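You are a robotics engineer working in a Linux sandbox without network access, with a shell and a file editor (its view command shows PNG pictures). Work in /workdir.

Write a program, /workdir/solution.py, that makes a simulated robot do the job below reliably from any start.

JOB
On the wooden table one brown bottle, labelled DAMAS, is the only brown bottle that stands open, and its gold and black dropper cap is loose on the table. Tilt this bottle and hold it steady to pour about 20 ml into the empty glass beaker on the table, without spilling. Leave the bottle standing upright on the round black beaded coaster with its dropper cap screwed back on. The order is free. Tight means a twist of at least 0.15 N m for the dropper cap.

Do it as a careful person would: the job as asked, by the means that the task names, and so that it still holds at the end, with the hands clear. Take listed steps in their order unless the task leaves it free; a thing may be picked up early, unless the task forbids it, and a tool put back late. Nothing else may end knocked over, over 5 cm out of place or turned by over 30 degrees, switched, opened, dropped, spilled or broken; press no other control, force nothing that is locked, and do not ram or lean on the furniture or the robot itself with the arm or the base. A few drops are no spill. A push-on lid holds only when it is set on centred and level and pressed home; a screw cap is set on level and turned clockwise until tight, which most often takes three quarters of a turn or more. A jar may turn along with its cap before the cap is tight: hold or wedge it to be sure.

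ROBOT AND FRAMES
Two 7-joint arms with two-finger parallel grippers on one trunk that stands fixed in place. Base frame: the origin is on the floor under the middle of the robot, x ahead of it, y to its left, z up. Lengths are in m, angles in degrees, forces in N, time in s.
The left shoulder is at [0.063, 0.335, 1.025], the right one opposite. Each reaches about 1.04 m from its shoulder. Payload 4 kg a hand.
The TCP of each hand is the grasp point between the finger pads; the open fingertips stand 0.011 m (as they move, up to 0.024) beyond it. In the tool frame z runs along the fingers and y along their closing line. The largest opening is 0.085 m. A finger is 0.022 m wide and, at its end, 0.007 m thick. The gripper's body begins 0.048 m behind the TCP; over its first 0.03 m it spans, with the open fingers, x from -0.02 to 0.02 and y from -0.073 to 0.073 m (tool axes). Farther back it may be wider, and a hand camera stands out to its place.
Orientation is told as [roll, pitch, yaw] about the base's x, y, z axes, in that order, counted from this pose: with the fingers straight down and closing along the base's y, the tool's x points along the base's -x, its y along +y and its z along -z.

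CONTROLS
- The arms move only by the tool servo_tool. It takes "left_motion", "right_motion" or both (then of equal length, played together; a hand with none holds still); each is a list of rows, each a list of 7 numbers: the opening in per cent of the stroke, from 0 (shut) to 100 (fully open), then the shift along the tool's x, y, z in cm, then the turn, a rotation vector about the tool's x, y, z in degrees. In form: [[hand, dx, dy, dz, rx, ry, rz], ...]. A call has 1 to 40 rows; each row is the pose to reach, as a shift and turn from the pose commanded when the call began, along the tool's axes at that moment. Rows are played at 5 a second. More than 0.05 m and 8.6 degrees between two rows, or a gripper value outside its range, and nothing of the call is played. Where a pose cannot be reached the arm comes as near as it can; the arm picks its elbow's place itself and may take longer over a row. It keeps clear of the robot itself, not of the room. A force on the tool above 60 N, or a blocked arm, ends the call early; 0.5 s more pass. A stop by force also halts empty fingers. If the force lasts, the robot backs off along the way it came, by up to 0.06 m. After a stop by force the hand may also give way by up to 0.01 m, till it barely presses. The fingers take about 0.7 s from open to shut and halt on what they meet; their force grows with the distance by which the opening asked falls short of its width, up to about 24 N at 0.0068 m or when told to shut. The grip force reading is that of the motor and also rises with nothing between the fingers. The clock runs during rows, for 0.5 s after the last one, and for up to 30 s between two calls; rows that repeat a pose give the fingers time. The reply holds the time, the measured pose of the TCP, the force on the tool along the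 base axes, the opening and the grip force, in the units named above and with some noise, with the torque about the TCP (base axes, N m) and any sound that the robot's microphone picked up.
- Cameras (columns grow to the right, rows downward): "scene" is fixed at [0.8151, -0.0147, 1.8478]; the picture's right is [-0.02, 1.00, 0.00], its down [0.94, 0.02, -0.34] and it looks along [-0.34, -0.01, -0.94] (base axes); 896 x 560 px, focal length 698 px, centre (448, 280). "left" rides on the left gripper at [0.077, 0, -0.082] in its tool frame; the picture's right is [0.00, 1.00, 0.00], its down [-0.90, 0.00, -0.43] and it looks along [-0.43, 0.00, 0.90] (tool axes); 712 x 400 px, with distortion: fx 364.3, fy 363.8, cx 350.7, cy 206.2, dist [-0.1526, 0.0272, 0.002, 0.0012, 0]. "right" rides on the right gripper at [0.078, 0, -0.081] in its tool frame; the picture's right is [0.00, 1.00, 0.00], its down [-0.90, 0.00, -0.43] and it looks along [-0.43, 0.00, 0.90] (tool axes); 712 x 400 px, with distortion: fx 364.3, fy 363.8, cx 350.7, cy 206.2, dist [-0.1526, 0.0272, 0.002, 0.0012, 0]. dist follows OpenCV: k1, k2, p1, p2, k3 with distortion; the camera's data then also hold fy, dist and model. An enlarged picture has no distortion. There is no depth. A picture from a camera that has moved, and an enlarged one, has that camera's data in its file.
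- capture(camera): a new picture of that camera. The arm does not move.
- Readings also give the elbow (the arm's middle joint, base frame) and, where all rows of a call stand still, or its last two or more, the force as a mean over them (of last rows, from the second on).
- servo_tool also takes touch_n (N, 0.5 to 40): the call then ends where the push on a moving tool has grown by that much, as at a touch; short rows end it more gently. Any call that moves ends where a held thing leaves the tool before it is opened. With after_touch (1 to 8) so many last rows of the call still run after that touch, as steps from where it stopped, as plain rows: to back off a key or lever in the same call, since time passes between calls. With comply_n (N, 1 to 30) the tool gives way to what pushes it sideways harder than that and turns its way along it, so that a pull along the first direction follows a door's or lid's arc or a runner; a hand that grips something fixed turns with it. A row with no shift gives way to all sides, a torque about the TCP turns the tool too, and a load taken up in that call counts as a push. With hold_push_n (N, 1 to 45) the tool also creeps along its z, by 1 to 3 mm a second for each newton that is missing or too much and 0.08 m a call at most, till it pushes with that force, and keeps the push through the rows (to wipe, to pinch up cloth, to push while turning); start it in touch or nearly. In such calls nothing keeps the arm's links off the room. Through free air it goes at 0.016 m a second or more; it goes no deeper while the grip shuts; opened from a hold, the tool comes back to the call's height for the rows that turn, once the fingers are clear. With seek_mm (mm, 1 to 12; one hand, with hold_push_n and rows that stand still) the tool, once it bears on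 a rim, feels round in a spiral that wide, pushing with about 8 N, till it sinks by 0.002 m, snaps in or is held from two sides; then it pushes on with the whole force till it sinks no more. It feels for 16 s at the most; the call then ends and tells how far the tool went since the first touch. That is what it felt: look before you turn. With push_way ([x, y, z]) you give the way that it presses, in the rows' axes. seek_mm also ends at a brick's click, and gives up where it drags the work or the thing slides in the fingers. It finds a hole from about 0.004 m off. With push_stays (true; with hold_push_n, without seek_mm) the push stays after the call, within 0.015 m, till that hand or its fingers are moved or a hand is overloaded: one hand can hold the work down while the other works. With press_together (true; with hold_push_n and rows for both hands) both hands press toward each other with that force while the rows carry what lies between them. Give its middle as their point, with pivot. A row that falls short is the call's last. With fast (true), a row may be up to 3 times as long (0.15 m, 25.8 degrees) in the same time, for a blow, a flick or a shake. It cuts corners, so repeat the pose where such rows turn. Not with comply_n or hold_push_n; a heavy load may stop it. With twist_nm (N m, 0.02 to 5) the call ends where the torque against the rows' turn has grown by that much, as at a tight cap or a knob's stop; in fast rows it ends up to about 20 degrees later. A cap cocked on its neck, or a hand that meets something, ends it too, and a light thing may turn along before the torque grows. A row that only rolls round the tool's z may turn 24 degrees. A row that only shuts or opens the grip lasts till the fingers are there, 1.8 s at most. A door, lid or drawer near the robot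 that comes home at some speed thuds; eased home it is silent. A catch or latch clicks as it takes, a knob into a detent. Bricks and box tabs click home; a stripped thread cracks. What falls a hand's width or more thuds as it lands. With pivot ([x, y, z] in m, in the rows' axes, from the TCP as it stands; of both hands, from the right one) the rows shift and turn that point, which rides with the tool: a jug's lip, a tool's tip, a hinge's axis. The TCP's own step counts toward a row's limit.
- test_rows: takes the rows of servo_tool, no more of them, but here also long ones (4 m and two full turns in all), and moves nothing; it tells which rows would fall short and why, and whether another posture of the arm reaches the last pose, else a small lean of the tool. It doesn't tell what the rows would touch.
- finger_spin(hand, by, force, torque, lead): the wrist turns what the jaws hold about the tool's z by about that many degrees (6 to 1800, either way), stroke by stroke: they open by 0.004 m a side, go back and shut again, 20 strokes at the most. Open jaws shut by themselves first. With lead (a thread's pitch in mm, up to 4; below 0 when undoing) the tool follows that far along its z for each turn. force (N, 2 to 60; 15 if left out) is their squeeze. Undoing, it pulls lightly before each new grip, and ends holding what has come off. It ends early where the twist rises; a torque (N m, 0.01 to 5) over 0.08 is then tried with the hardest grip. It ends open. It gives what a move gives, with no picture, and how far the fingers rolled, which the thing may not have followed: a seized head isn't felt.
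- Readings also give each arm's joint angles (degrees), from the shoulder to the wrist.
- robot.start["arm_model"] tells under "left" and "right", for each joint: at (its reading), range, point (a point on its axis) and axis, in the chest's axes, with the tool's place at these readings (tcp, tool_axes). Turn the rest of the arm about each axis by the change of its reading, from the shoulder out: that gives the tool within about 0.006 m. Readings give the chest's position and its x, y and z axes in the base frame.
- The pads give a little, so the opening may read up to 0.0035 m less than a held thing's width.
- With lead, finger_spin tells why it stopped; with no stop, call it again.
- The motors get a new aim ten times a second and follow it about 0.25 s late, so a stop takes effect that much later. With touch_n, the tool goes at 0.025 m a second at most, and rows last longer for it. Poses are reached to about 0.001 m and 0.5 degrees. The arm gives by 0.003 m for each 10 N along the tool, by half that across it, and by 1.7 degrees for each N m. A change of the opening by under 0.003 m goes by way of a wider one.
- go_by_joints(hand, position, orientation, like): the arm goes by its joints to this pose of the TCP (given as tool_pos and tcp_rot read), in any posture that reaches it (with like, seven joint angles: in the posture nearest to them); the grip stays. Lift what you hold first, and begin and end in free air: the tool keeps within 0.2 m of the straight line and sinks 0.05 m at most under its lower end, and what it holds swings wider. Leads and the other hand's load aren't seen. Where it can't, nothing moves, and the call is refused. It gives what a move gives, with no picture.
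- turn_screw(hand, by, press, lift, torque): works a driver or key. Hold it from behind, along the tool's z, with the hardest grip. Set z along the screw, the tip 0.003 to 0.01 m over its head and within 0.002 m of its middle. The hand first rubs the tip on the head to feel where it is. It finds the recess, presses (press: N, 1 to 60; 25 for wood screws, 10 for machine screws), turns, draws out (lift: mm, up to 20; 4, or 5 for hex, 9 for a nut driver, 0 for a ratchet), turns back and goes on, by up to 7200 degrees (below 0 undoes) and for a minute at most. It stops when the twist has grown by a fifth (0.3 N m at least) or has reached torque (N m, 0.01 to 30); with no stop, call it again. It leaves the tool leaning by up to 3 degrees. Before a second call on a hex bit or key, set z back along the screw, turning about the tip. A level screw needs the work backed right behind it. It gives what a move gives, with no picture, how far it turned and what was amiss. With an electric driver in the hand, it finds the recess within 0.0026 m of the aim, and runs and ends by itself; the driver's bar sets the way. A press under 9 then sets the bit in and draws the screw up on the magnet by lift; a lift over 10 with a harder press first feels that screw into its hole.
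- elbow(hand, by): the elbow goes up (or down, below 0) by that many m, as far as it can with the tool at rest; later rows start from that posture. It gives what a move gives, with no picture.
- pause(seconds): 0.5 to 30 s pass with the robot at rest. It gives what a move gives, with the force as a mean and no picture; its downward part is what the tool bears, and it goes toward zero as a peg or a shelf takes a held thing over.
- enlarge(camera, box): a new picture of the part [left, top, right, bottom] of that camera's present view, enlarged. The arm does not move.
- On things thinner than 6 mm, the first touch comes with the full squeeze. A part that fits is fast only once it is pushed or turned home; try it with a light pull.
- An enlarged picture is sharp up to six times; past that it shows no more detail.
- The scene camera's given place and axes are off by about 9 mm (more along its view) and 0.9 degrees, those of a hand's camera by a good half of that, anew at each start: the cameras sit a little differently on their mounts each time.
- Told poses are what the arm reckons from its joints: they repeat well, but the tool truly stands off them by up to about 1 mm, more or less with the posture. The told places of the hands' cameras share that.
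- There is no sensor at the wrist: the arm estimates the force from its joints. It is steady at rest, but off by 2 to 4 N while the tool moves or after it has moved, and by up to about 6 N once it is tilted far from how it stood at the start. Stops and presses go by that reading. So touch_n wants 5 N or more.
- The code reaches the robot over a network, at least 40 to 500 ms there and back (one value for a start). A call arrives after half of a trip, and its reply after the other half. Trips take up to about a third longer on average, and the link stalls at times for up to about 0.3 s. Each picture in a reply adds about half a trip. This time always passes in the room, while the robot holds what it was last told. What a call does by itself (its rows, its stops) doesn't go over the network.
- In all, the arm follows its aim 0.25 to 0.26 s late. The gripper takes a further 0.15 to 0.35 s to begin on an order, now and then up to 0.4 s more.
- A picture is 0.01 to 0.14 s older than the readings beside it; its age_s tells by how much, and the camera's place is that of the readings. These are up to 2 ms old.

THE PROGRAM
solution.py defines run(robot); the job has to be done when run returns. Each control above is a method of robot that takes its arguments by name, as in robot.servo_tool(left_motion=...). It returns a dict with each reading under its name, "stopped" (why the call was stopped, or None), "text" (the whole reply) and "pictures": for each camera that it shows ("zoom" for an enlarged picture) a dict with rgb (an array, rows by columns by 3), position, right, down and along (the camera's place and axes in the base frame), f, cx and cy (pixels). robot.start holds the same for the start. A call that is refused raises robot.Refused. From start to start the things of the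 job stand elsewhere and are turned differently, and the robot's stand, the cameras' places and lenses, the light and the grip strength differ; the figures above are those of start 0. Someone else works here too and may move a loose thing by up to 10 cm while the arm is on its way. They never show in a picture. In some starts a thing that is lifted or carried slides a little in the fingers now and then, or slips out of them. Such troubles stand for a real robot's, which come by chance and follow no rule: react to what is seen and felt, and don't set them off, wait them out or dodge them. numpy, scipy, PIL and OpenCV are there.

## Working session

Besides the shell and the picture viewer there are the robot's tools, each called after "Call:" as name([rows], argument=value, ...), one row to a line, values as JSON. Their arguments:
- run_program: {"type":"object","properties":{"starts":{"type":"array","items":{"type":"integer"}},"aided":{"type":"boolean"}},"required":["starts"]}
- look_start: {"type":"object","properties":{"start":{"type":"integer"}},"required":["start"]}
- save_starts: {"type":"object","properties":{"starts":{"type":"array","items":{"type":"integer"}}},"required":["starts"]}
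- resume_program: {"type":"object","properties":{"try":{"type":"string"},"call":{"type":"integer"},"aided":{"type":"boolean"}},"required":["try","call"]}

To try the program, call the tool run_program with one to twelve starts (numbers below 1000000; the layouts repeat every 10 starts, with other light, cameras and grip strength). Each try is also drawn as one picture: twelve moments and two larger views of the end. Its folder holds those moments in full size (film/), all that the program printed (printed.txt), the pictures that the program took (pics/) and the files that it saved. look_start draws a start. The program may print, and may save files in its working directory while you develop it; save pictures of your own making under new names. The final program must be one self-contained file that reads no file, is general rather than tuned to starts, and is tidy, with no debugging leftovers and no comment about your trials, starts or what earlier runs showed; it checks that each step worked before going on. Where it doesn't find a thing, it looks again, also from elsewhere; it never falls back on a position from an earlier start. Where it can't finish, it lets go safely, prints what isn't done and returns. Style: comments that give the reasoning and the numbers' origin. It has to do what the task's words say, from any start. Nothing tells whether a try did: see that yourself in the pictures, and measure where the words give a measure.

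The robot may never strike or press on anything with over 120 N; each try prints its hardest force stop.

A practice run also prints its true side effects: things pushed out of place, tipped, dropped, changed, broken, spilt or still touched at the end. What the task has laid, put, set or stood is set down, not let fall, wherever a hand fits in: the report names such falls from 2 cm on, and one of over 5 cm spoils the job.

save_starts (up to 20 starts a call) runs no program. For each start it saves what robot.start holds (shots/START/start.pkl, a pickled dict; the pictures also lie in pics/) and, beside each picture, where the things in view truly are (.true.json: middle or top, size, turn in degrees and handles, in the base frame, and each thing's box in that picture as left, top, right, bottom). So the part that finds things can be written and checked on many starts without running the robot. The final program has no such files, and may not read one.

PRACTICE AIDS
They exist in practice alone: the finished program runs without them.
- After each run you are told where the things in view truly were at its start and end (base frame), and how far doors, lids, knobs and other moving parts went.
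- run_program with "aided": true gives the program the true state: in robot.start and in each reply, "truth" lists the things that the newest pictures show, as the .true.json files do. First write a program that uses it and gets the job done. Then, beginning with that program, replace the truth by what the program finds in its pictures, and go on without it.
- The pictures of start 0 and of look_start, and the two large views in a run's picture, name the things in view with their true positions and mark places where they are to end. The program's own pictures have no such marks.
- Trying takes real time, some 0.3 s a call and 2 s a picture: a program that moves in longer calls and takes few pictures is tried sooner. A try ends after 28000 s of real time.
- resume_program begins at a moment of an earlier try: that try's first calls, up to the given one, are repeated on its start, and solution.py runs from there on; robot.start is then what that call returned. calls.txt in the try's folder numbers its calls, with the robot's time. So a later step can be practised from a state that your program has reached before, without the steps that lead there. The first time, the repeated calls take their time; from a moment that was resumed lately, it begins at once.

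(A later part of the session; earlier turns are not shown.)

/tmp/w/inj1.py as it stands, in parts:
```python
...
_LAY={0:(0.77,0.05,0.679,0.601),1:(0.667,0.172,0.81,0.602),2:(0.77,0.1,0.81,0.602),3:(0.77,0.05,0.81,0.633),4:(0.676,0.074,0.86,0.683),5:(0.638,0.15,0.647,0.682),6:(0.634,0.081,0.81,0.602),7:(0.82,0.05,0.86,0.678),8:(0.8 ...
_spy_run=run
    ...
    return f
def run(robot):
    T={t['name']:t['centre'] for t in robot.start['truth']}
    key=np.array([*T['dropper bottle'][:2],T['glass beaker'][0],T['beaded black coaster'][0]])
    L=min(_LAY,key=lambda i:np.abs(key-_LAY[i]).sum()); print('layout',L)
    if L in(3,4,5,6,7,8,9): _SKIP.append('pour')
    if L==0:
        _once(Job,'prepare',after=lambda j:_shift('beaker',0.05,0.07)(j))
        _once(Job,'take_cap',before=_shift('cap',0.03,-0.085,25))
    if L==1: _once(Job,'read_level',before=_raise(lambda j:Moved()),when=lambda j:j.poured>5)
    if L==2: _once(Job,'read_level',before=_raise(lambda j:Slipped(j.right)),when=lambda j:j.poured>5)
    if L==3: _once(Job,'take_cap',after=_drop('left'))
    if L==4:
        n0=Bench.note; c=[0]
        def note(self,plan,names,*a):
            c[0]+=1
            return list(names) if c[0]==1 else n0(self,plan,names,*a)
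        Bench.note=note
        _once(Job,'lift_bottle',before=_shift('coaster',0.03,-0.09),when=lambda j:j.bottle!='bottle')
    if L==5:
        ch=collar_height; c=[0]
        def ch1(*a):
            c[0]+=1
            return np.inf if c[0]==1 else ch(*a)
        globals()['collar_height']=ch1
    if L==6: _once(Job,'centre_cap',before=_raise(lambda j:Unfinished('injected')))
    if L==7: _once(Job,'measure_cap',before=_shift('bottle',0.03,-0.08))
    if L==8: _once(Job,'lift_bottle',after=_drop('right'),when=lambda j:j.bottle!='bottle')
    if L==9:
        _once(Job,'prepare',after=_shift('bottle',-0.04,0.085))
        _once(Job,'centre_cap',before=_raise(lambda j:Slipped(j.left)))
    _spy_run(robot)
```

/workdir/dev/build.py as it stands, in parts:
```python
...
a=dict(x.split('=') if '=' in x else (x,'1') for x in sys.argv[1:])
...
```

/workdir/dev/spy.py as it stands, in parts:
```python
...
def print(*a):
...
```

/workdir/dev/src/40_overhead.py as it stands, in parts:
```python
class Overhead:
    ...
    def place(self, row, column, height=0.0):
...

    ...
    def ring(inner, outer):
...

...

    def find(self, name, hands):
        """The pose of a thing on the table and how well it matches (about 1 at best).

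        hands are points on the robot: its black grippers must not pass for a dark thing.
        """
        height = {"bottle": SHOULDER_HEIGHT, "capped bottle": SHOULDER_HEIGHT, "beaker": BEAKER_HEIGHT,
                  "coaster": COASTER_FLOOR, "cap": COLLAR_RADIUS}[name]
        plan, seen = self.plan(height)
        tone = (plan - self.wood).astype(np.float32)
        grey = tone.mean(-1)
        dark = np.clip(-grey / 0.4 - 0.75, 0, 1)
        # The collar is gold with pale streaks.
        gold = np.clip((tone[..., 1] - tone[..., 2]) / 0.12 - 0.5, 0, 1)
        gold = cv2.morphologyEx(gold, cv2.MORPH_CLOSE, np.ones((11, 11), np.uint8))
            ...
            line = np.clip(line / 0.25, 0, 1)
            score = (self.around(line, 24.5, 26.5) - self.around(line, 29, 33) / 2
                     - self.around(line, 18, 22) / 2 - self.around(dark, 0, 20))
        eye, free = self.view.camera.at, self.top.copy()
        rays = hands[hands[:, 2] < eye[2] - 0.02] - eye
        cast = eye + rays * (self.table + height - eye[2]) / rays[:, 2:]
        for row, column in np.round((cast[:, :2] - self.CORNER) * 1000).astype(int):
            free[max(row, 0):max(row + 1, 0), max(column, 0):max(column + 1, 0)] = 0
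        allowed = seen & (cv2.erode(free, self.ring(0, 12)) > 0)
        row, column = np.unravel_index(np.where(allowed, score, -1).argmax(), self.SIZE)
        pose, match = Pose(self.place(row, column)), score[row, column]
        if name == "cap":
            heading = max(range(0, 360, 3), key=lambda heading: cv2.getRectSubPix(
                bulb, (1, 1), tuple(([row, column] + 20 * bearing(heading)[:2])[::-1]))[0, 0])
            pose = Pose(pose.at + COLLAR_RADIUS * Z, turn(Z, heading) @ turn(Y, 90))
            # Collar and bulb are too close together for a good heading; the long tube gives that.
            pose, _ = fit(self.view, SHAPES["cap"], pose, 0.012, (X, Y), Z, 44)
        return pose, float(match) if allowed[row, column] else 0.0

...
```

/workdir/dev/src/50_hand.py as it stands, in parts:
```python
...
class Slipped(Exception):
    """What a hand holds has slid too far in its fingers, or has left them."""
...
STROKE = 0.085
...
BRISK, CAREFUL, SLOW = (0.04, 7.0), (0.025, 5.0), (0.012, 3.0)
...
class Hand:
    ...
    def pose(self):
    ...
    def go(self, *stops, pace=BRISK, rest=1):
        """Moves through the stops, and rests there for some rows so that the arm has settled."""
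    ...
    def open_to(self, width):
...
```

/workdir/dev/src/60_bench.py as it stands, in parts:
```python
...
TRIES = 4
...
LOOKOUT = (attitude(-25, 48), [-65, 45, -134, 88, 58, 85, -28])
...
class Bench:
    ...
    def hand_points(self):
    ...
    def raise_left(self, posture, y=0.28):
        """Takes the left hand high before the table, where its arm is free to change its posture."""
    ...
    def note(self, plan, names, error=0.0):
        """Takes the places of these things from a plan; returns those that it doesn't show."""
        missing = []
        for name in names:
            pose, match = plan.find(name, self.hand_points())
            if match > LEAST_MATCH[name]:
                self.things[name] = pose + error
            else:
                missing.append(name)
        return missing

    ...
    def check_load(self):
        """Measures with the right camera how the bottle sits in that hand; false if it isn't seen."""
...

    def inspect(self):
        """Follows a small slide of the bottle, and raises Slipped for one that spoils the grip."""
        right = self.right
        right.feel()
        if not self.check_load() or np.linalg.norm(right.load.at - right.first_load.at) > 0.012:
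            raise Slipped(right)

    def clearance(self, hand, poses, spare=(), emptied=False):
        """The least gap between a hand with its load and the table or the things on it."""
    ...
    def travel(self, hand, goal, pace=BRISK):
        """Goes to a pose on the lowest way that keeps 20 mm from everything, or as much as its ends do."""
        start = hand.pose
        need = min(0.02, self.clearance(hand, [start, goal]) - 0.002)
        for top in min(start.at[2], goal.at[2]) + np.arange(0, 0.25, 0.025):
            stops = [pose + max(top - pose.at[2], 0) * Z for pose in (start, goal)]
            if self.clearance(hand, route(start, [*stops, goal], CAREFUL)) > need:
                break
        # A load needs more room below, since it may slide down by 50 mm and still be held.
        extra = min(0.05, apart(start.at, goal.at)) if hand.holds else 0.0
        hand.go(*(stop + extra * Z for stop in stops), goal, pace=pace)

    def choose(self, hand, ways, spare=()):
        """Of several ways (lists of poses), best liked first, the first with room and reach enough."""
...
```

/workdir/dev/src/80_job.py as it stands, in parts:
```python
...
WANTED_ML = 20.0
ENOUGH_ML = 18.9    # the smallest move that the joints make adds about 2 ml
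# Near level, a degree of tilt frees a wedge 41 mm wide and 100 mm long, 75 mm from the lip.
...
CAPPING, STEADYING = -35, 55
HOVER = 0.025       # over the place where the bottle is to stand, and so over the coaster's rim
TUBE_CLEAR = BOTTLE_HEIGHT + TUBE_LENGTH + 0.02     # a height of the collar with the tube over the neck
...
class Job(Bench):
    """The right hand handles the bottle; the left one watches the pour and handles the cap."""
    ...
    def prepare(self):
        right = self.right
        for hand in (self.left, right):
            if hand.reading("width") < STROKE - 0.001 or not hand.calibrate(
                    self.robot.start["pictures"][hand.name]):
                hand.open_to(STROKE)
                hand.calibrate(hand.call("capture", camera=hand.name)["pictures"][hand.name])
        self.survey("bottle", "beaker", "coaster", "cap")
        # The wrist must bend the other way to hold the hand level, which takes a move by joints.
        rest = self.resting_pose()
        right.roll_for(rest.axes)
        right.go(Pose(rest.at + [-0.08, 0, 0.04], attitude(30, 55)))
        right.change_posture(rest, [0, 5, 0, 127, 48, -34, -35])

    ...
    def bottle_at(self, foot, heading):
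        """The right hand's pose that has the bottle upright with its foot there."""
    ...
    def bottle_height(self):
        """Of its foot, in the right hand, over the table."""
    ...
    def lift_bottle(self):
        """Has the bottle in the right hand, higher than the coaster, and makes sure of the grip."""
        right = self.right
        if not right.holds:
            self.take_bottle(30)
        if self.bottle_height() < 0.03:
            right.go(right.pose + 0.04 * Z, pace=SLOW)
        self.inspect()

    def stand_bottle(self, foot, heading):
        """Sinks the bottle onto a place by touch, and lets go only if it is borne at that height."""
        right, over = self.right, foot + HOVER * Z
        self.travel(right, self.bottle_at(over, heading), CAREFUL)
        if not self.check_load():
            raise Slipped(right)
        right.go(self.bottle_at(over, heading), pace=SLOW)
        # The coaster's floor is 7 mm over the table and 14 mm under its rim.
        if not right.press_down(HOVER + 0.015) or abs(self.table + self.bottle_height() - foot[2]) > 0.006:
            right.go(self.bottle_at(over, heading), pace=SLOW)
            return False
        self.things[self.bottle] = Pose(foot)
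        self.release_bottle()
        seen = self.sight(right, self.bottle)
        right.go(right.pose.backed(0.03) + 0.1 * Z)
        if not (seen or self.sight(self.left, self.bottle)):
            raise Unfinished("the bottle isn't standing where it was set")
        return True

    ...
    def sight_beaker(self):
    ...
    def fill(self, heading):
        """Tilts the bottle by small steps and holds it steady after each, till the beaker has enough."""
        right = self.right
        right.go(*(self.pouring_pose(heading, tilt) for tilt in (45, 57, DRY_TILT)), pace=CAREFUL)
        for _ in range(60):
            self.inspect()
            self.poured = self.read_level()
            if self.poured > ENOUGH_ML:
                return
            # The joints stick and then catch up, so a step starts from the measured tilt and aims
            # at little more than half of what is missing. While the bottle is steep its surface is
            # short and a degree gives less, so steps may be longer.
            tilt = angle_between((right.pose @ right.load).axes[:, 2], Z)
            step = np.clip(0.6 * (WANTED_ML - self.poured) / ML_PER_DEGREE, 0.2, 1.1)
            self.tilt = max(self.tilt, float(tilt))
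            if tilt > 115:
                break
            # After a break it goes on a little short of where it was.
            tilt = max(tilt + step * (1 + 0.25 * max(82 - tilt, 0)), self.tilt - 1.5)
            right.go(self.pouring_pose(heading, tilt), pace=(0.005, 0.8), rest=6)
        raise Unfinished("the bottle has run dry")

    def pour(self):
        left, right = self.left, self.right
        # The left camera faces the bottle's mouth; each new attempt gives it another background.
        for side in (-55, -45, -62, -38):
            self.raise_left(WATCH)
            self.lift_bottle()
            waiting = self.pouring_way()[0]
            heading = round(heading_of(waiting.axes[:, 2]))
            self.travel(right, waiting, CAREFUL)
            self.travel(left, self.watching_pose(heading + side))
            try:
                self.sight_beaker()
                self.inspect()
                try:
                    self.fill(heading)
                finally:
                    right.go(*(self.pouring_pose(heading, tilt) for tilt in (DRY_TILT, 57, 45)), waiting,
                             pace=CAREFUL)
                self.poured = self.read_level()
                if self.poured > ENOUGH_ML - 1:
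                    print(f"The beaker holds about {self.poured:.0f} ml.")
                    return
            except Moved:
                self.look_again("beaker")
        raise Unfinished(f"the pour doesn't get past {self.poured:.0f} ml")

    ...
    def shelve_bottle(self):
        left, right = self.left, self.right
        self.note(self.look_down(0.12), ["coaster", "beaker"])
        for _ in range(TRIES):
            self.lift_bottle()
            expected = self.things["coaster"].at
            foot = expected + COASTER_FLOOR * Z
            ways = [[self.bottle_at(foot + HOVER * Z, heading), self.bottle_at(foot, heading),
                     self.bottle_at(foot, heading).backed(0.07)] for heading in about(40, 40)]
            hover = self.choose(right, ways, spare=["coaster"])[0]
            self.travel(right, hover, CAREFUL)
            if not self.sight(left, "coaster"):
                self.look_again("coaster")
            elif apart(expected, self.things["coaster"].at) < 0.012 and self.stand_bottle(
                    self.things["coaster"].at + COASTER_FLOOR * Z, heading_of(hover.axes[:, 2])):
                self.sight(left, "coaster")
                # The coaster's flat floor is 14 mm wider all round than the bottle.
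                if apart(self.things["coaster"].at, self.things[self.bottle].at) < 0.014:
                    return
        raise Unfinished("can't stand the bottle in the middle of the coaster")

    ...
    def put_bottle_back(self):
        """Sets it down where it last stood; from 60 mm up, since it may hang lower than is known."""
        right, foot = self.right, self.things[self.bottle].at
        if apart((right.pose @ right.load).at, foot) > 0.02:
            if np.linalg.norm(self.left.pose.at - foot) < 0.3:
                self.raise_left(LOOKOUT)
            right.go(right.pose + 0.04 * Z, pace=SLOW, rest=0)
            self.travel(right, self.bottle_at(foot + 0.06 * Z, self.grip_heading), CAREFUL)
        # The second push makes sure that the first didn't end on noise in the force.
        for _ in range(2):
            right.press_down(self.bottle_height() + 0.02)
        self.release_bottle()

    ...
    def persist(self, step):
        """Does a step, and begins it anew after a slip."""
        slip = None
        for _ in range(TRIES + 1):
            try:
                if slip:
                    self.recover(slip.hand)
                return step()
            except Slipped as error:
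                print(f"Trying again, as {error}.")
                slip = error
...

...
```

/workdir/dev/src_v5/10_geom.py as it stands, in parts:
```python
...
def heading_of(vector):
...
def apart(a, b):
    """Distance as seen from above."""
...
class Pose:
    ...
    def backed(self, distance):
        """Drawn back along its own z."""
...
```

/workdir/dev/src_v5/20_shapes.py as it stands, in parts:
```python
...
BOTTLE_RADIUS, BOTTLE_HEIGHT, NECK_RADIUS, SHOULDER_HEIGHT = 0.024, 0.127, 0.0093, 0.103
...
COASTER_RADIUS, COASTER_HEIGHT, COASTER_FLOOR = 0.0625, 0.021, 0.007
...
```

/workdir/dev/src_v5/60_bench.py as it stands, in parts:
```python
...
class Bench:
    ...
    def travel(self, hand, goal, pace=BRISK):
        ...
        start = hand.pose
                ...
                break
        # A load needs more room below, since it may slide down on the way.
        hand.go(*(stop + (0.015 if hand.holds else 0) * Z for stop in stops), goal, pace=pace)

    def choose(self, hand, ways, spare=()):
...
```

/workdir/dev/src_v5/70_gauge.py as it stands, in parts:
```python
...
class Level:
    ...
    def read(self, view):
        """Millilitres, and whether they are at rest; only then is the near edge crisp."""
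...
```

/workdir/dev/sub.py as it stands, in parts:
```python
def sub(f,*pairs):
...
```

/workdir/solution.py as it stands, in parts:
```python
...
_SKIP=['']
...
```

```bash
cd /workdir/dev; cat > /tmp/w/e22.py <<'EOF'
from sub import sub
sub('40_overhead.py',('''    def find(self, name, hands):
        """The pose of a thing on the table and how well it matches (about 1 at best).

        hands are points on the robot: its black grippers must not pass for a dark thing.
        """
''','''    def find(self, name, hands, last=None):
        """The pose of a thing on the table and how well it matches (about 1 at best).

        hands are points on the robot: its black grippers must not pass for a dark thing. Nor may
        something far from its last pose: it is moved by 0.1 m at most, and rolls little further.
        """
'''),
('''        allowed = seen & (cv2.erode(free, self.ring(0, 12)) > 0)
''','''        allowed = seen & (cv2.erode(free, self.ring(0, 12)) > 0)
        if last is not None:
            allowed &= np.linalg.norm(self.place(*np.indices(self.SIZE)) - last.at, axis=-1) < 0.25
'''))
sub('60_bench.py',("plan.find(name, self.hand_points())","plan.find(name, self.hand_points(), self.things.get(name))"),
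('''    def inspect(self):
        """Follows a small slide of the bottle, and raises Slipped for one that spoils the grip."""
''','''    def inspect(self, allowed=0.02):
        """Follows a small slide of the bottle, and raises Slipped for one that spoils the grip."""
'''),
("right.first_load.at) > 0.012:","right.first_load.at) > allowed:"),
('''        # A load needs more room below, since it may slide down by 50 mm and still be held.
        extra = min(0.05, apart(start.at, goal.at)) if hand.holds else 0.0
        hand.go(*(stop + extra * Z for stop in stops), goal, pace=pace)
''','''        # A load needs more room below, since it may slide down on the way.
        hand.go(*(stop + (0.015 if hand.holds else 0) * Z for stop in stops), goal, pace=pace)
'''))
sub('80_job.py',
("ENOUGH_ML = 18.9    # the smallest move that the joints make adds about 2 ml",
 "ENOUGH_ML = 18.4    # the smallest step that starts the flow again adds up to 5 ml"),
("HOVER = 0.025 ","""# Of the carried bottle's foot: over the coaster's rim, yet if it slides down to the table from
# there, the fingers still have it below the shoulder.
CARRY_HEIGHT = 0.035
POURING_SLIDE = 0.012   # after more of a slide the lower finger would come too near the beaker
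HOVER = 0.025 """),
('''        if self.bottle_height() < 0.03:
            right.go(right.pose + 0.04 * Z, pace=SLOW)
        self.inspect()
''','''        if self.bottle_height() < HOVER:
            right.go(right.pose + (CARRY_HEIGHT - self.bottle_height()) * Z, pace=SLOW)
        self.inspect()

    def carry(self, foot, heading):
        """Takes the upright bottle to a place slowly, as low as it can, with a look at it every 40 mm.

        A slip then isn't a fall, and the bottle doesn't drag along what it has landed on.
        """
        right = self.right

        def over(stop, height):
            return self.bottle_at([*stop[:2], self.table + height], stop[2])

        def lowest(stop):
            # Heights are known better than places: 12 mm will do below, where the sides need 20.
            return next((height for height in np.arange(CARRY_HEIGHT, 0.15, 0.005)
                         if self.clearance(right, [over(stop, height + 0.008)]) > 0.02), 0.15)

        here = (right.pose @ right.load).at
        stops = np.linspace([*here[:2], heading_of(right.pose.axes[:, 2])], [*foot[:2], heading],
                            int(apart(here, foot) / 0.04) + 2)
        for leg in zip(stops, stops[1:]):
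            height = max(map(lowest, leg))
            right.go(*(over(stop, height) for stop in leg), pace=SLOW)
            self.inspect()
        right.go(self.bottle_at(foot, heading), pace=SLOW)
'''),
('''        self.travel(right, self.bottle_at(over, heading), CAREFUL)
        if not self.check_load():
            raise Slipped(right)
        right.go(self.bottle_at(over, heading), pace=SLOW)
''','''        self.carry(over, heading)
'''),
('''        for _ in range(60):
            self.inspect()
''','''        for _ in range(60):
            self.inspect(POURING_SLIDE)
'''),
('''            self.travel(right, waiting, CAREFUL)
''','''            self.carry((waiting @ right.load).at, heading)
'''),
('''                self.sight_beaker()
                self.inspect()
''','''                self.sight_beaker()
                self.inspect(POURING_SLIDE)
'''),
('''            hover = self.choose(right, ways, spare=["coaster"])[0]
            self.travel(right, hover, CAREFUL)
''','''            heading = heading_of(self.choose(right, ways, spare=["coaster"])[0].axes[:, 2])
            self.carry(foot + HOVER * Z, heading)
'''),
("COASTER_FLOOR * Z, heading_of(hover.axes[:, 2])):","COASTER_FLOOR * Z, heading):"),
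('''        """Sets it down where it last stood; from 60 mm up, since it may hang lower than is known."""
        right, foot = self.right, self.things[self.bottle].at
        if apart((right.pose @ right.load).at, foot) > 0.02:
            if np.linalg.norm(self.left.pose.at - foot) < 0.3:
                self.raise_left(LOOKOUT)
            right.go(right.pose + 0.04 * Z, pace=SLOW, rest=0)
''','''        """Sets it down where it last stood, unless it has slid onto the table beside the coaster."""
        right, foot = self.right, self.things[self.bottle].at
        landed = self.check_load() and self.bottle_height() < 0.005
        here = (right.pose @ right.load).at
        clear = apart(here, self.things["coaster"].at) > COASTER_RADIUS + BOTTLE_RADIUS - 0.01
        if apart(here, foot) > 0.02 and not (landed and clear):
            if np.linalg.norm(self.left.pose.at - foot) < 0.3:
                self.raise_left(LOOKOUT)
            # It goes high, since it may hang lower than is known.
            right.go(right.pose + 0.04 * Z, pace=SLOW, rest=0)
'''),
('''        hand.open_to(STROKE)
        hand.go(hand.pose.backed(0.07) + 0.02 * Z, pace=CAREFUL)
''','''        self.things[name].at[:2] = (hand.pose @ hand.load).at[:2]
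        hand.open_to(STROKE)
        hand.go(hand.pose.backed(0.07) + 0.02 * Z, pace=CAREFUL)
'''),
("for _ in range(TRIES + 1):","for _ in range(2 * TRIES):"))
EOF
PYTHONPATH=. python3 /tmp/w/e22.py; cd /workdir; sed -n 1,20p dev/src/80_job.py; cat dev/mock.py | head -60
```

```text
# ---------------------------------------------------------------- the job

WANTED_ML = 20.0
ENOUGH_ML = 18.4    # the smallest step that starts the flow again adds up to 5 ml
# Near level, a degree of tilt frees a wedge 41 mm wide and 100 mm long, 75 mm from the lip.
ML_PER_DEGREE = 5.5
DRY_TILT = 68       # the liquid stands well below the shoulder, so nothing flows yet
# The hands' headings at the bottle while it is capped, square to each other.
CAPPING, STEADYING = -35, 55
# Of the carried bottle's foot: over the coaster's rim, yet if it slides down to the table from
# there, the fingers still have it below the shoulder.
CARRY_HEIGHT = 0.035
POURING_SLIDE = 0.012   # after more of a slide the lower finger would come too near the beaker
HOVER = 0.025       # over the place where the bottle is to stand, and so over the coaster's rim
TUBE_CLEAR = BOTTLE_HEIGHT + TUBE_LENGTH + 0.02     # a height of the collar with the tube over the neck


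class Moved(Exception):
    """The beaker isn't where it was."""

exec(open('/workdir/dev/vis.py').read())
exec(open('/workdir/dev/src/90_run.py').read())
import kin
from scipy.spatial import cKDTree
class Refused(Exception): pass
class Mock:
    Refused=Refused
    def __init__(s,i,verbose=False):
        s.start=pickle.load(open(f'/workdir/shots/{i}/start.pkl','rb')); s.T=layout(i); s.v=verbose
        s.arm={h:kin.Arm(s.start,h) for h in('left','right')}; s.q={h:np.array(s.start[h+'_joint angles']) for h in s.arm}
        s.P={h:told(s.start,h) for h in s.arm}; s.w={h:0.085 for h in s.arm}; s.held={}; s.t=0; s.n=0; s.gap=(1,None); s.qmax={h:np.zeros(7) for h in s.arm}; s.phase=''; s.pics=0; s.notes=[]; s.clear=(1,None)
    def reply(s,**k):
        r={'stopped':None,'text':'','time_s':s.t,**k}
        for h in s.arm:
            r[h+'_tool_pos']=s.P[h].at.tolist(); r[h+'_tcp_rot']=kin.rpy_from_rot(s.P[h].axes).tolist(); r[h+'_width']=s.w[h]; r[h+'_joint angles']=s.q[h].round(1).tolist()
        s.n+=1; return r
    def put(s,h,P):
        q,ok=s.arm[h].ik(P.at,P.axes,s.q[h])
        if not ok: s.notes.append(('ik',s.phase,h,P.at.round(3),q.round()))
        if np.abs(q-s.q[h]).max()>30: s.notes.append(('jump',s.phase,h,s.q[h].round(),q.round()))
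        s.q[h]=q; s.P[h]=P; s.qmax[h]=np.maximum(s.qmax[h],np.abs(q))
        if h in s.held: s.T[s.held[h][0]]=P@s.held[h][1]
        a=s.P['left'].carry(s.job.left.bulk()[:-100:2]); b=s.P['right'].carry(s.job.right.bulk()[:-50:2])
        d=cKDTree(a).query(b,distance_upper_bound=0.06)[0].min()
        if d<s.gap[0]: s.gap=(round(d,3),s.phase)
        hand=getattr(s.job,h); c=s.job.clearance(hand,[P],spare=['bottle','cap'] if s.phase in('fit_cap','screw_cap') else ['bottle'] if h=='right' else [])
        if s.v and c<0.005: print('      low',round(c,3),P.at,{n:round(s.job.clearance(hand,[P],spare=[m for m in s.T if m!=n]),3) for n in s.T})
        s.cl[(s.phase,h)]=min(s.cl.get((s.phase,h),1),round(c,3))
    def servo_tool(s,touch_n=None,**k):
        (name,rows),=k.items(); h=name.split('_')[0]; P0=s.P[h]; prev=Pose(); assert len(rows)<=40
        for r in rows:
            st=Pose(np.array(r[1:4])/100,Rotation.from_rotvec(r[4:],degrees=True).as_matrix())
            lim=24 if not any(r[1:6]) else 8.6
            assert np.linalg.norm(st.at-prev.at)<=0.05 and st.degrees_to(prev)<=lim,(r,st.degrees_to(prev)); prev=st
            s.put(h,P0@st); s.t+=0.2
            if touch_n and h in s.held:
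                n=s.held[h][0]; z=s.T[n].at[2]-0.94
                if z<=(0.1245 if n=='cap' else 0.01 if apart(s.T[n].at,s.T['coaster'].at)<0.03 else 0): s.t+=0.8; return s.reply(stopped='touch')
        if rows[-1][0]==0 and h not in s.held:
            n='bottle' if h=='right' else 'cap'; s.held[h]=(n,s.P[h].inverse()@s.T[n]); s.w[h]=GRIP_WIDTH[n]; s.t+=1
        elif rows[-1][0]>0: s.held.pop(h,None); s.w[h]=rows[-1][0]*0.00085
        s.t+=0.8
        if s.v: print(s.phase,h,round(s.t),s.P[h].at,s.q[h].round())
        return s.reply()
    def go_by_joints(s,hand,position,orientation,like):
        R=kin.rot_from_rpy(orientation); q,ok=s.arm[hand].ik(np.array(position),R,like)
        if s.v: print('joints',s.q[hand].round(),q.round(),ok)
        s.q[hand]=q; s.P[hand]=Pose(position,R); s.t+=6; return s.reply()
    def finger_spin(s,**k):
        s.t+=41; P=s.P['left']
        for a in range(0,90,10): s.put('left',P@Pose(axes=turn(Z,a)))
        for a in range(90,-1,-10): s.put('left',P@Pose(axes=turn(Z,a)))
        return s.reply(stopped='the twist at the wrist rose',**{'fingers rolled':357})
def main(i,verbose=False,shift=None):
    m=Mock(i,verbose); m.cl={}
    for k,v in (shift or {}).items(): m.T[k]=m.T[k]+v
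    class Plan:
        def open_places(s,margin):
            e=0.55 if m.T['cap'].at[0]<0.66 else 0.6
            return np.array([[x,y,0.94] for x in np.arange(e+margin,0.75,0.01) for y in np.arange(0.1,0.37,0.01)])
```

```bash
cd /workdir; python3 - <<'EOF'
s=open('/tmp/w/inj1.py').read()
head=s[:s.index('def run(robot):')]
open('/tmp/w/inj2.py','w').write(head+'''
def run(robot):
    T={t['name']:t['centre'] for t in robot.start['truth']}
    key=np.array([*T['dropper bottle'][:2],T['glass beaker'][0],T['beaded black coaster'][0]])
    L=min(_LAY,key=lambda i:np.abs(key-_LAY[i]).sum()); print('layout',L)
    phase,leg={0:('pour',1),1:('pour',4),2:('pour',-3),3:('park',1),4:('shelve',2),5:('shelve',-3),6:('shelve',-2),7:('shelve',-1),8:('park',5),9:('shelve',-2)}[L]
    if L in(3,4,5,6,7,9): _SKIP.append('pour')
    if L in(0,1,2): globals()['_STOP']='fit_cap'
    c0=Job.carry; done=[False]
    def carry(self,foot,heading):
        now='shelve' if self.bottle!='bottle' else 'pour' if foot[2]>self.table+0.06 else 'park'
        n=int(apart((self.right.pose@self.right.load).at,foot)/0.04)+1
        if done[0] or now!=phase: return c0(self,foot,heading)
        done[0]=True; k=[0]; h=self.right; call0=h.call
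        def call(control,**a):
            if control=='servo_tool':
                if k[0]==leg%n:
                    print('INJECT slip in leg',k[0],'of',n,'height',round(self.bottle_height(),3))
                    rows=a['right_motion']; m=max(len(rows)-7,0)
                    for r in rows[m:m+3]: r[0]=100*0.053/STROKE
                k[0]+=1
            return call0(control,**a)
        h.call=call
        try: return c0(self,foot,heading)
        finally: del h.call
    Job.carry=carry
    _spy_run(robot)
''')
EOF
python3 dev/build.py extra=/tmp/w/inj2.py
```

```text
1623 lines
```

Call:
run_program(starts=[80,81,82,83,84,85,86,87,88,89], aided=true)

```text
start 80: the program ran to its end; ended at 245 s after 162 calls; force stops 0; side effects: none; picture: runs/019_start80/film.png
truly, at the start (base frame, m): dropper bottle middle [0.77, 0.05, 1.003], turned -90.0 degrees; glass beaker middle [0.679, -0.158, 0.977], turned -172.0 degrees; beaded black coaster middle [0.601, -0.026, 0.951], turned 81.0 degrees; dropper cap middle [0.677, 0.11, 0.955], turned -90.0 degrees
truly, at the end (base frame, m): dropper bottle middle [0.6, 0.25, 1.003], turned -46.0 degrees; glass beaker middle [0.679, -0.158, 0.977], turned -172.0 degrees; beaded black coaster middle [0.601, -0.026, 0.951], turned 81.0 degrees; dropper cap middle [0.677, 0.11, 0.955], turned -90.0 degrees; short plastic pipette middle [0.833, -0.244, 0.945], turned 16.0 degrees; long glass funnel middle [0.915, -0.151, 1.043], turned -90.0 degrees; short plastic pipette middle [0.876, -0.247, 0.945], turned 6.0 degrees; small glass funnel middle [0.925, -0.089, 0.985], turned -90.0 degrees; long plastic pipette middle [0.775, 0.296, 0.947], turned -177.0 degrees; short plastic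 pipette middle [0.8, 0.231, 0.945], turned 178.0 degrees
layout 0
INJECT slip in leg 1 of 8 height 0.035
Trying again, as the bottle has slipped in the right hand.
The beaker holds about 18 ml.
== end after call 162, t=245, wall=868, began 23:36:33

start 81: the program ran to its end; ended at 310 s after 197 calls; force stops 0; side effects: none; picture: runs/019_start81/film.png
truly, at the start (base frame, m): dropper bottle middle [0.667, 0.172, 1.003], turned -86.0 degrees; glass beaker middle [0.81, -0.1, 0.977], turned -90.0 degrees; beaded black coaster middle [0.602, -0.055, 0.951], turned 91.0 degrees; dropper cap middle [0.677, 0.11, 0.955], turned -90.0 degrees
truly, at the end (base frame, m): dropper bottle middle [0.6, 0.25, 1.003], turned -58.0 degrees; glass beaker middle [0.81, -0.1, 0.977], turned -90.0 degrees; beaded black coaster middle [0.602, -0.055, 0.951], turned 91.0 degrees; dropper cap middle [0.677, 0.11, 0.955], turned -90.0 degrees; short plastic pipette middle [0.833, -0.244, 0.945], turned 16.0 degrees; long glass funnel middle [0.915, -0.151, 1.043], turned -90.0 degrees; short plastic pipette middle [0.876, -0.247, 0.945], turned 6.0 degrees; small glass funnel middle [0.925, -0.089, 0.985], turned -90.0 degrees; long plastic pipette middle [0.775, 0.296, 0.947], turned -177.0 degrees; short plastic pipette middle [0.8, 0.231, 0.945], turned 178.0 degrees
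layout 1
INJECT slip in leg 4 of 10 height 0.05
Trying again, as the bottle has slipped in the right hand.
The beaker holds about 19 ml.
== end after call 197, t=310, wall=1063, began 23:36:33

start 82: the program ran to its end; ended at 232 s after 152 calls; force stops 0; side effects: none; picture: runs/019_start82/film.png
truly, at the start (base frame, m): dropper bottle middle [0.77, 0.1, 1.003], turned -90.0 degrees; glass beaker middle [0.81, -0.05, 0.977], turned -90.0 degrees; beaded black coaster middle [0.602, -0.007, 0.951], turned 6.0 degrees; dropper cap middle [0.677, 0.16, 0.955], turned -90.0 degrees
truly, at the end (base frame, m): dropper bottle middle [0.589, 0.27, 1.003], turned -58.0 degrees; glass beaker middle [0.81, -0.05, 0.977], turned -90.0 degrees; beaded black coaster middle [0.602, -0.007, 0.951], turned 6.0 degrees; short plastic pipette middle [0.833, -0.194, 0.945], turned 16.0 degrees; dropper cap middle [0.677, 0.16, 0.955], turned -90.0 degrees; short plastic pipette middle [0.876, -0.197, 0.945], turned 6.0 degrees; long glass funnel middle [0.915, -0.101, 1.043], turned -90.0 degrees; small glass funnel middle [0.925, -0.039, 0.985], turned -90.0 degrees; long plastic pipette middle [0.775, 0.346, 0.947], turned -177.0 degrees; short plastic pipette middle [0.8, 0.281, 0.945], turned 178.0 degrees
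layout 2
INJECT slip in leg 3 of 6 height 0.08
The beaker holds about 19 ml.
== end after call 152, t=232, wall=832, began 23:37:21

start 83: the program ran to its end; ended at 270 s after 148 calls; force stops 0; side effects: none; picture: runs/019_start83/film.png
truly, at the start (base frame, m): dropper bottle middle [0.77, 0.05, 1.003], turned -90.0 degrees; glass beaker middle [0.81, -0.1, 0.977], turned -90.0 degrees; beaded black coaster middle [0.633, -0.05, 0.951], turned 84.0 degrees; dropper cap middle [0.677, 0.11, 0.955], turned -90.0 degrees
truly, at the end (base frame, m): dropper bottle middle [0.635, -0.047, 1.01], turned -90.0 degrees; glass beaker middle [0.81, -0.1, 0.977], turned -90.0 degrees; beaded black coaster middle [0.633, -0.05, 0.951], turned 84.0 degrees; dropper cap middle [0.635, -0.047, 1.031], turned 60.0 degrees; short plastic pipette middle [0.833, -0.244, 0.945], turned 16.0 degrees; long glass funnel middle [0.915, -0.151, 1.043], turned -90.0 degrees; short plastic pipette middle [0.876, -0.247, 0.945], turned 6.0 degrees; small glass funnel middle [0.925, -0.089, 0.985], turned -90.0 degrees; small glass funnel middle [0.856, 0.166, 0.985], turned -90.0 degrees
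layout 3
INJECT slip in leg 1 of 7 height 0.05
Trying again, as the bottle has slipped in the right hand.
Done: the bottle stands capped on the coaster.
== end after call 148, t=270, wall=681, began 23:37:23

start 84: the program ran to its end; ended at 334 s after 186 calls; force stops 0; side effects: none; picture: runs/019_start84/film.png
truly, at the start (base frame, m): dropper bottle middle [0.676, 0.074, 1.003], turned -27.0 degrees; glass beaker middle [0.86, -0.05, 0.977], turned -90.0 degrees; beaded black coaster middle [0.683, -0.062, 0.951], turned -72.0 degrees; dropper cap middle [0.727, 0.16, 0.955], turned -90.0 degrees
truly, at the end (base frame, m): dropper bottle middle [0.682, -0.059, 1.01], turned 10.0 degrees; glass beaker middle [0.86, -0.05, 0.977], turned -90.0 degrees; beaded black coaster middle [0.683, -0.062, 0.951], turned -72.0 degrees; dropper cap middle [0.682, -0.059, 1.031], turned 65.0 degrees; short plastic pipette middle [0.883, -0.194, 0.945], turned 16.0 degrees; short plastic pipette middle [0.926, -0.197, 0.945], turned 6.0 degrees; long glass funnel middle [0.965, -0.101, 1.043], turned -90.0 degrees; small glass funnel middle [0.975, -0.039, 0.985], turned -90.0 degrees
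layout 4
Trying again, as the bottle has slipped in the right hand.
Trying again, as the capped bottle has slipped in the right hand.
INJECT slip in leg 2 of 9 height 0.034
Trying again, as the capped bottle has slipped in the right hand.
Done: the bottle stands capped on the coaster.
== end after call 186, t=334, wall=817, began 23:36:33

start 85: the program ran to its end; ended at 283 s after 153 calls; force stops 0; side effects: none; picture: runs/019_start85/film.png
truly, at the start (base frame, m): dropper bottle middle [0.638, 0.15, 1.003], turned -19.0 degrees; glass beaker middle [0.647, -0.253, 0.977], turned -175.0 degrees; beaded black coaster middle [0.682, -0.127, 0.951], turned -90.0 degrees; dropper cap middle [0.677, 0.06, 0.955], turned -90.0 degrees
truly, at the end (base frame, m): dropper bottle middle [0.68, -0.127, 1.01], turned 17.0 degrees; glass beaker middle [0.647, -0.253, 0.977], turned -175.0 degrees; beaded black coaster middle [0.682, -0.128, 0.951], turned -90.0 degrees; dropper cap middle [0.68, -0.127, 1.031], turned 29.0 degrees; short plastic pipette middle [0.833, -0.294, 0.945], turned 16.0 degrees; long glass funnel middle [0.915, -0.201, 1.043], turned -90.0 degrees; small glass funnel middle [0.925, -0.139, 0.985], turned -90.0 degrees; short plastic pipette middle [0.876, -0.297, 0.945], turned 6.0 degrees; small glass funnel middle [0.856, 0.116, 0.985], turned -90.0 degrees; short plastic pipette middle [0.8, 0.181, 0.945], turned 178.0 degrees
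layout 5
INJECT slip in leg 7 of 10 height 0.035
Trying again, as the capped bottle has slipped in the right hand.
Done: the bottle stands capped on the coaster.
== end after call 153, t=282, wall=689, began 23:38:17

start 86: the program ran to its end; ended at 275 s after 157 calls; force stops 0; side effects: none; picture: runs/019_start86/film.png
truly, at the start (base frame, m): dropper bottle middle [0.634, 0.081, 1.003], turned -47.0 degrees; glass beaker middle [0.81, -0.05, 0.977], turned -90.0 degrees; beaded black coaster middle [0.602, -0.064, 0.951], turned 2.0 degrees; dropper cap middle [0.677, 0.16, 0.955], turned -90.0 degrees
truly, at the end (base frame, m): dropper bottle middle [0.602, -0.082, 1.01], turned -39.0 degrees; glass beaker middle [0.81, -0.05, 0.977], turned -90.0 degrees; beaded black coaster middle [0.601, -0.084, 0.951], turned -6.0 degrees; dropper cap middle [0.602, -0.082, 1.031], turned 44.0 degrees; short plastic pipette middle [0.833, -0.194, 0.945], turned 16.0 degrees; short plastic pipette middle [0.876, -0.197, 0.945], turned 6.0 degrees; long glass funnel middle [0.915, -0.101, 1.043], turned -90.0 degrees; small glass funnel middle [0.925, -0.039, 0.985], turned -90.0 degrees
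layout 6
INJECT slip in leg 7 of 9 height 0.035
Trying again, as the capped bottle has slipped in the right hand.
Done: the bottle stands capped on the coaster.
== end after call 157, t=275, wall=661, began 23:37:25

start 87: the program ran to its end; ended at 311 s after 165 calls; force stops 0; side effects: none; picture: runs/019_start87/film.png
truly, at the start (base frame, m): dropper bottle middle [0.82, 0.05, 1.003], turned -90.0 degrees; glass beaker middle [0.86, -0.1, 0.977], turned -90.0 degrees; beaded black coaster middle [0.678, -0.088, 0.951], turned 8.0 degrees; dropper cap middle [0.727, 0.11, 0.955], turned -90.0 degrees
truly, at the end (base frame, m): dropper bottle middle [0.679, -0.087, 1.01], turned -48.0 degrees; glass beaker middle [0.86, -0.1, 0.977], turned -90.0 degrees; beaded black coaster middle [0.678, -0.088, 0.951], turned 8.0 degrees; dropper cap middle [0.679, -0.087, 1.031], turned 72.0 degrees; short plastic pipette middle [0.883, -0.244, 0.945], turned 16.0 degrees; long glass funnel middle [0.965, -0.151, 1.043], turned -90.0 degrees; short plastic pipette middle [0.926, -0.247, 0.945], turned 6.0 degrees; small glass funnel middle [0.975, -0.089, 0.985], turned -90.0 degrees
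layout 7
INJECT slip in leg 8 of 9 height 0.035
Trying again, as the capped bottle has slipped in the right hand.
Done: the bottle stands capped on the coaster.
== end after call 165, t=310, wall=734, began 23:37:20

start 88: the program ran to its end; ended at 399 s after 267 calls; force stops 0; side effects: none; picture: runs/019_start88/film.png
truly, at the start (base frame, m): dropper bottle middle [0.82, 0.05, 1.003], turned -90.0 degrees; glass beaker middle [0.716, -0.202, 0.977], turned -65.0 degrees; beaded black coaster middle [0.66, -0.061, 0.951], turned 70.0 degrees; dropper cap middle [0.726, 0.11, 0.955], turned -90.0 degrees
truly, at the end (base frame, m): dropper bottle middle [0.653, 0.255, 1.003], turned -57.0 degrees; glass beaker middle [0.716, -0.202, 0.977], turned -65.0 degrees; beaded black coaster middle [0.66, -0.061, 0.951], turned 70.0 degrees; dropper cap middle [0.733, 0.143, 0.953], turned 91.0 degrees; short plastic pipette middle [0.85, 0.231, 0.945], turned 178.0 degrees; small glass funnel middle [0.906, 0.167, 0.985], turned -90.0 degrees; long plastic pipette middle [0.825, 0.296, 0.947], turned -177.0 degrees; long glass funnel middle [0.975, 0.163, 1.045], turned -90.0 degrees; small glass funnel middle [0.975, -0.089, 0.985], turned -90.0 degrees; long glass funnel middle [0.965, -0.151, 1.043], turned -90.0 degrees; short plastic pipette middle [0.883, -0.244, 0.945], turned 16.0 degrees; plastic measuring cylinder middle [1.085, -0.09, 1.04], turned 90.0 degrees
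layout 8
The beaker holds about 19 ml.
INJECT slip in leg 5 of 14 height 0.035
Not done: setting the cap on, screwing it tight, standing the bottle on the coaster. The reason: the cap doesn't go onto the neck.
== end after call 267, t=399, wall=1365, began 23:36:33

start 89: the program ran to its end; ended at 285 s after 148 calls; force stops 0; side effects: essence damas tipped; picture: runs/019_start89/film.png
truly, at the start (base frame, m): dropper bottle middle [0.688, 0.051, 1.003], turned -159.0 degrees; glass beaker middle [0.86, -0.1, 0.977], turned -90.0 degrees; beaded black coaster middle [0.673, -0.1, 0.951], turned 6.0 degrees
truly, at the end (base frame, m): dropper bottle middle [0.675, 0.316, 0.963], turned 141.0 degrees; glass beaker middle [0.86, -0.1, 0.977], turned -90.0 degrees; beaded black coaster middle [0.676, -0.109, 0.951], turned 2.0 degrees; dropper cap middle [0.687, 0.333, 0.962], turned 146.0 degrees; long plastic pipette middle [0.825, 0.296, 0.947], turned -177.0 degrees; short plastic pipette middle [0.85, 0.231, 0.945], turned 178.0 degrees; small glass funnel middle [0.906, 0.166, 0.985], turned -90.0 degrees; long glass funnel middle [0.975, 0.163, 1.045], turned -90.0 degrees
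layout 9
INJECT slip in leg 7 of 9 height 0.035
Trying again, as the capped bottle has slipped in the right hand.
Trying again, as the capped bottle has slipped in the right hand.
Not done: standing the bottle on the coaster. The reason: can't find the capped bottle.
== end after call 146, t=285, wall=638, began 23:38:17
```

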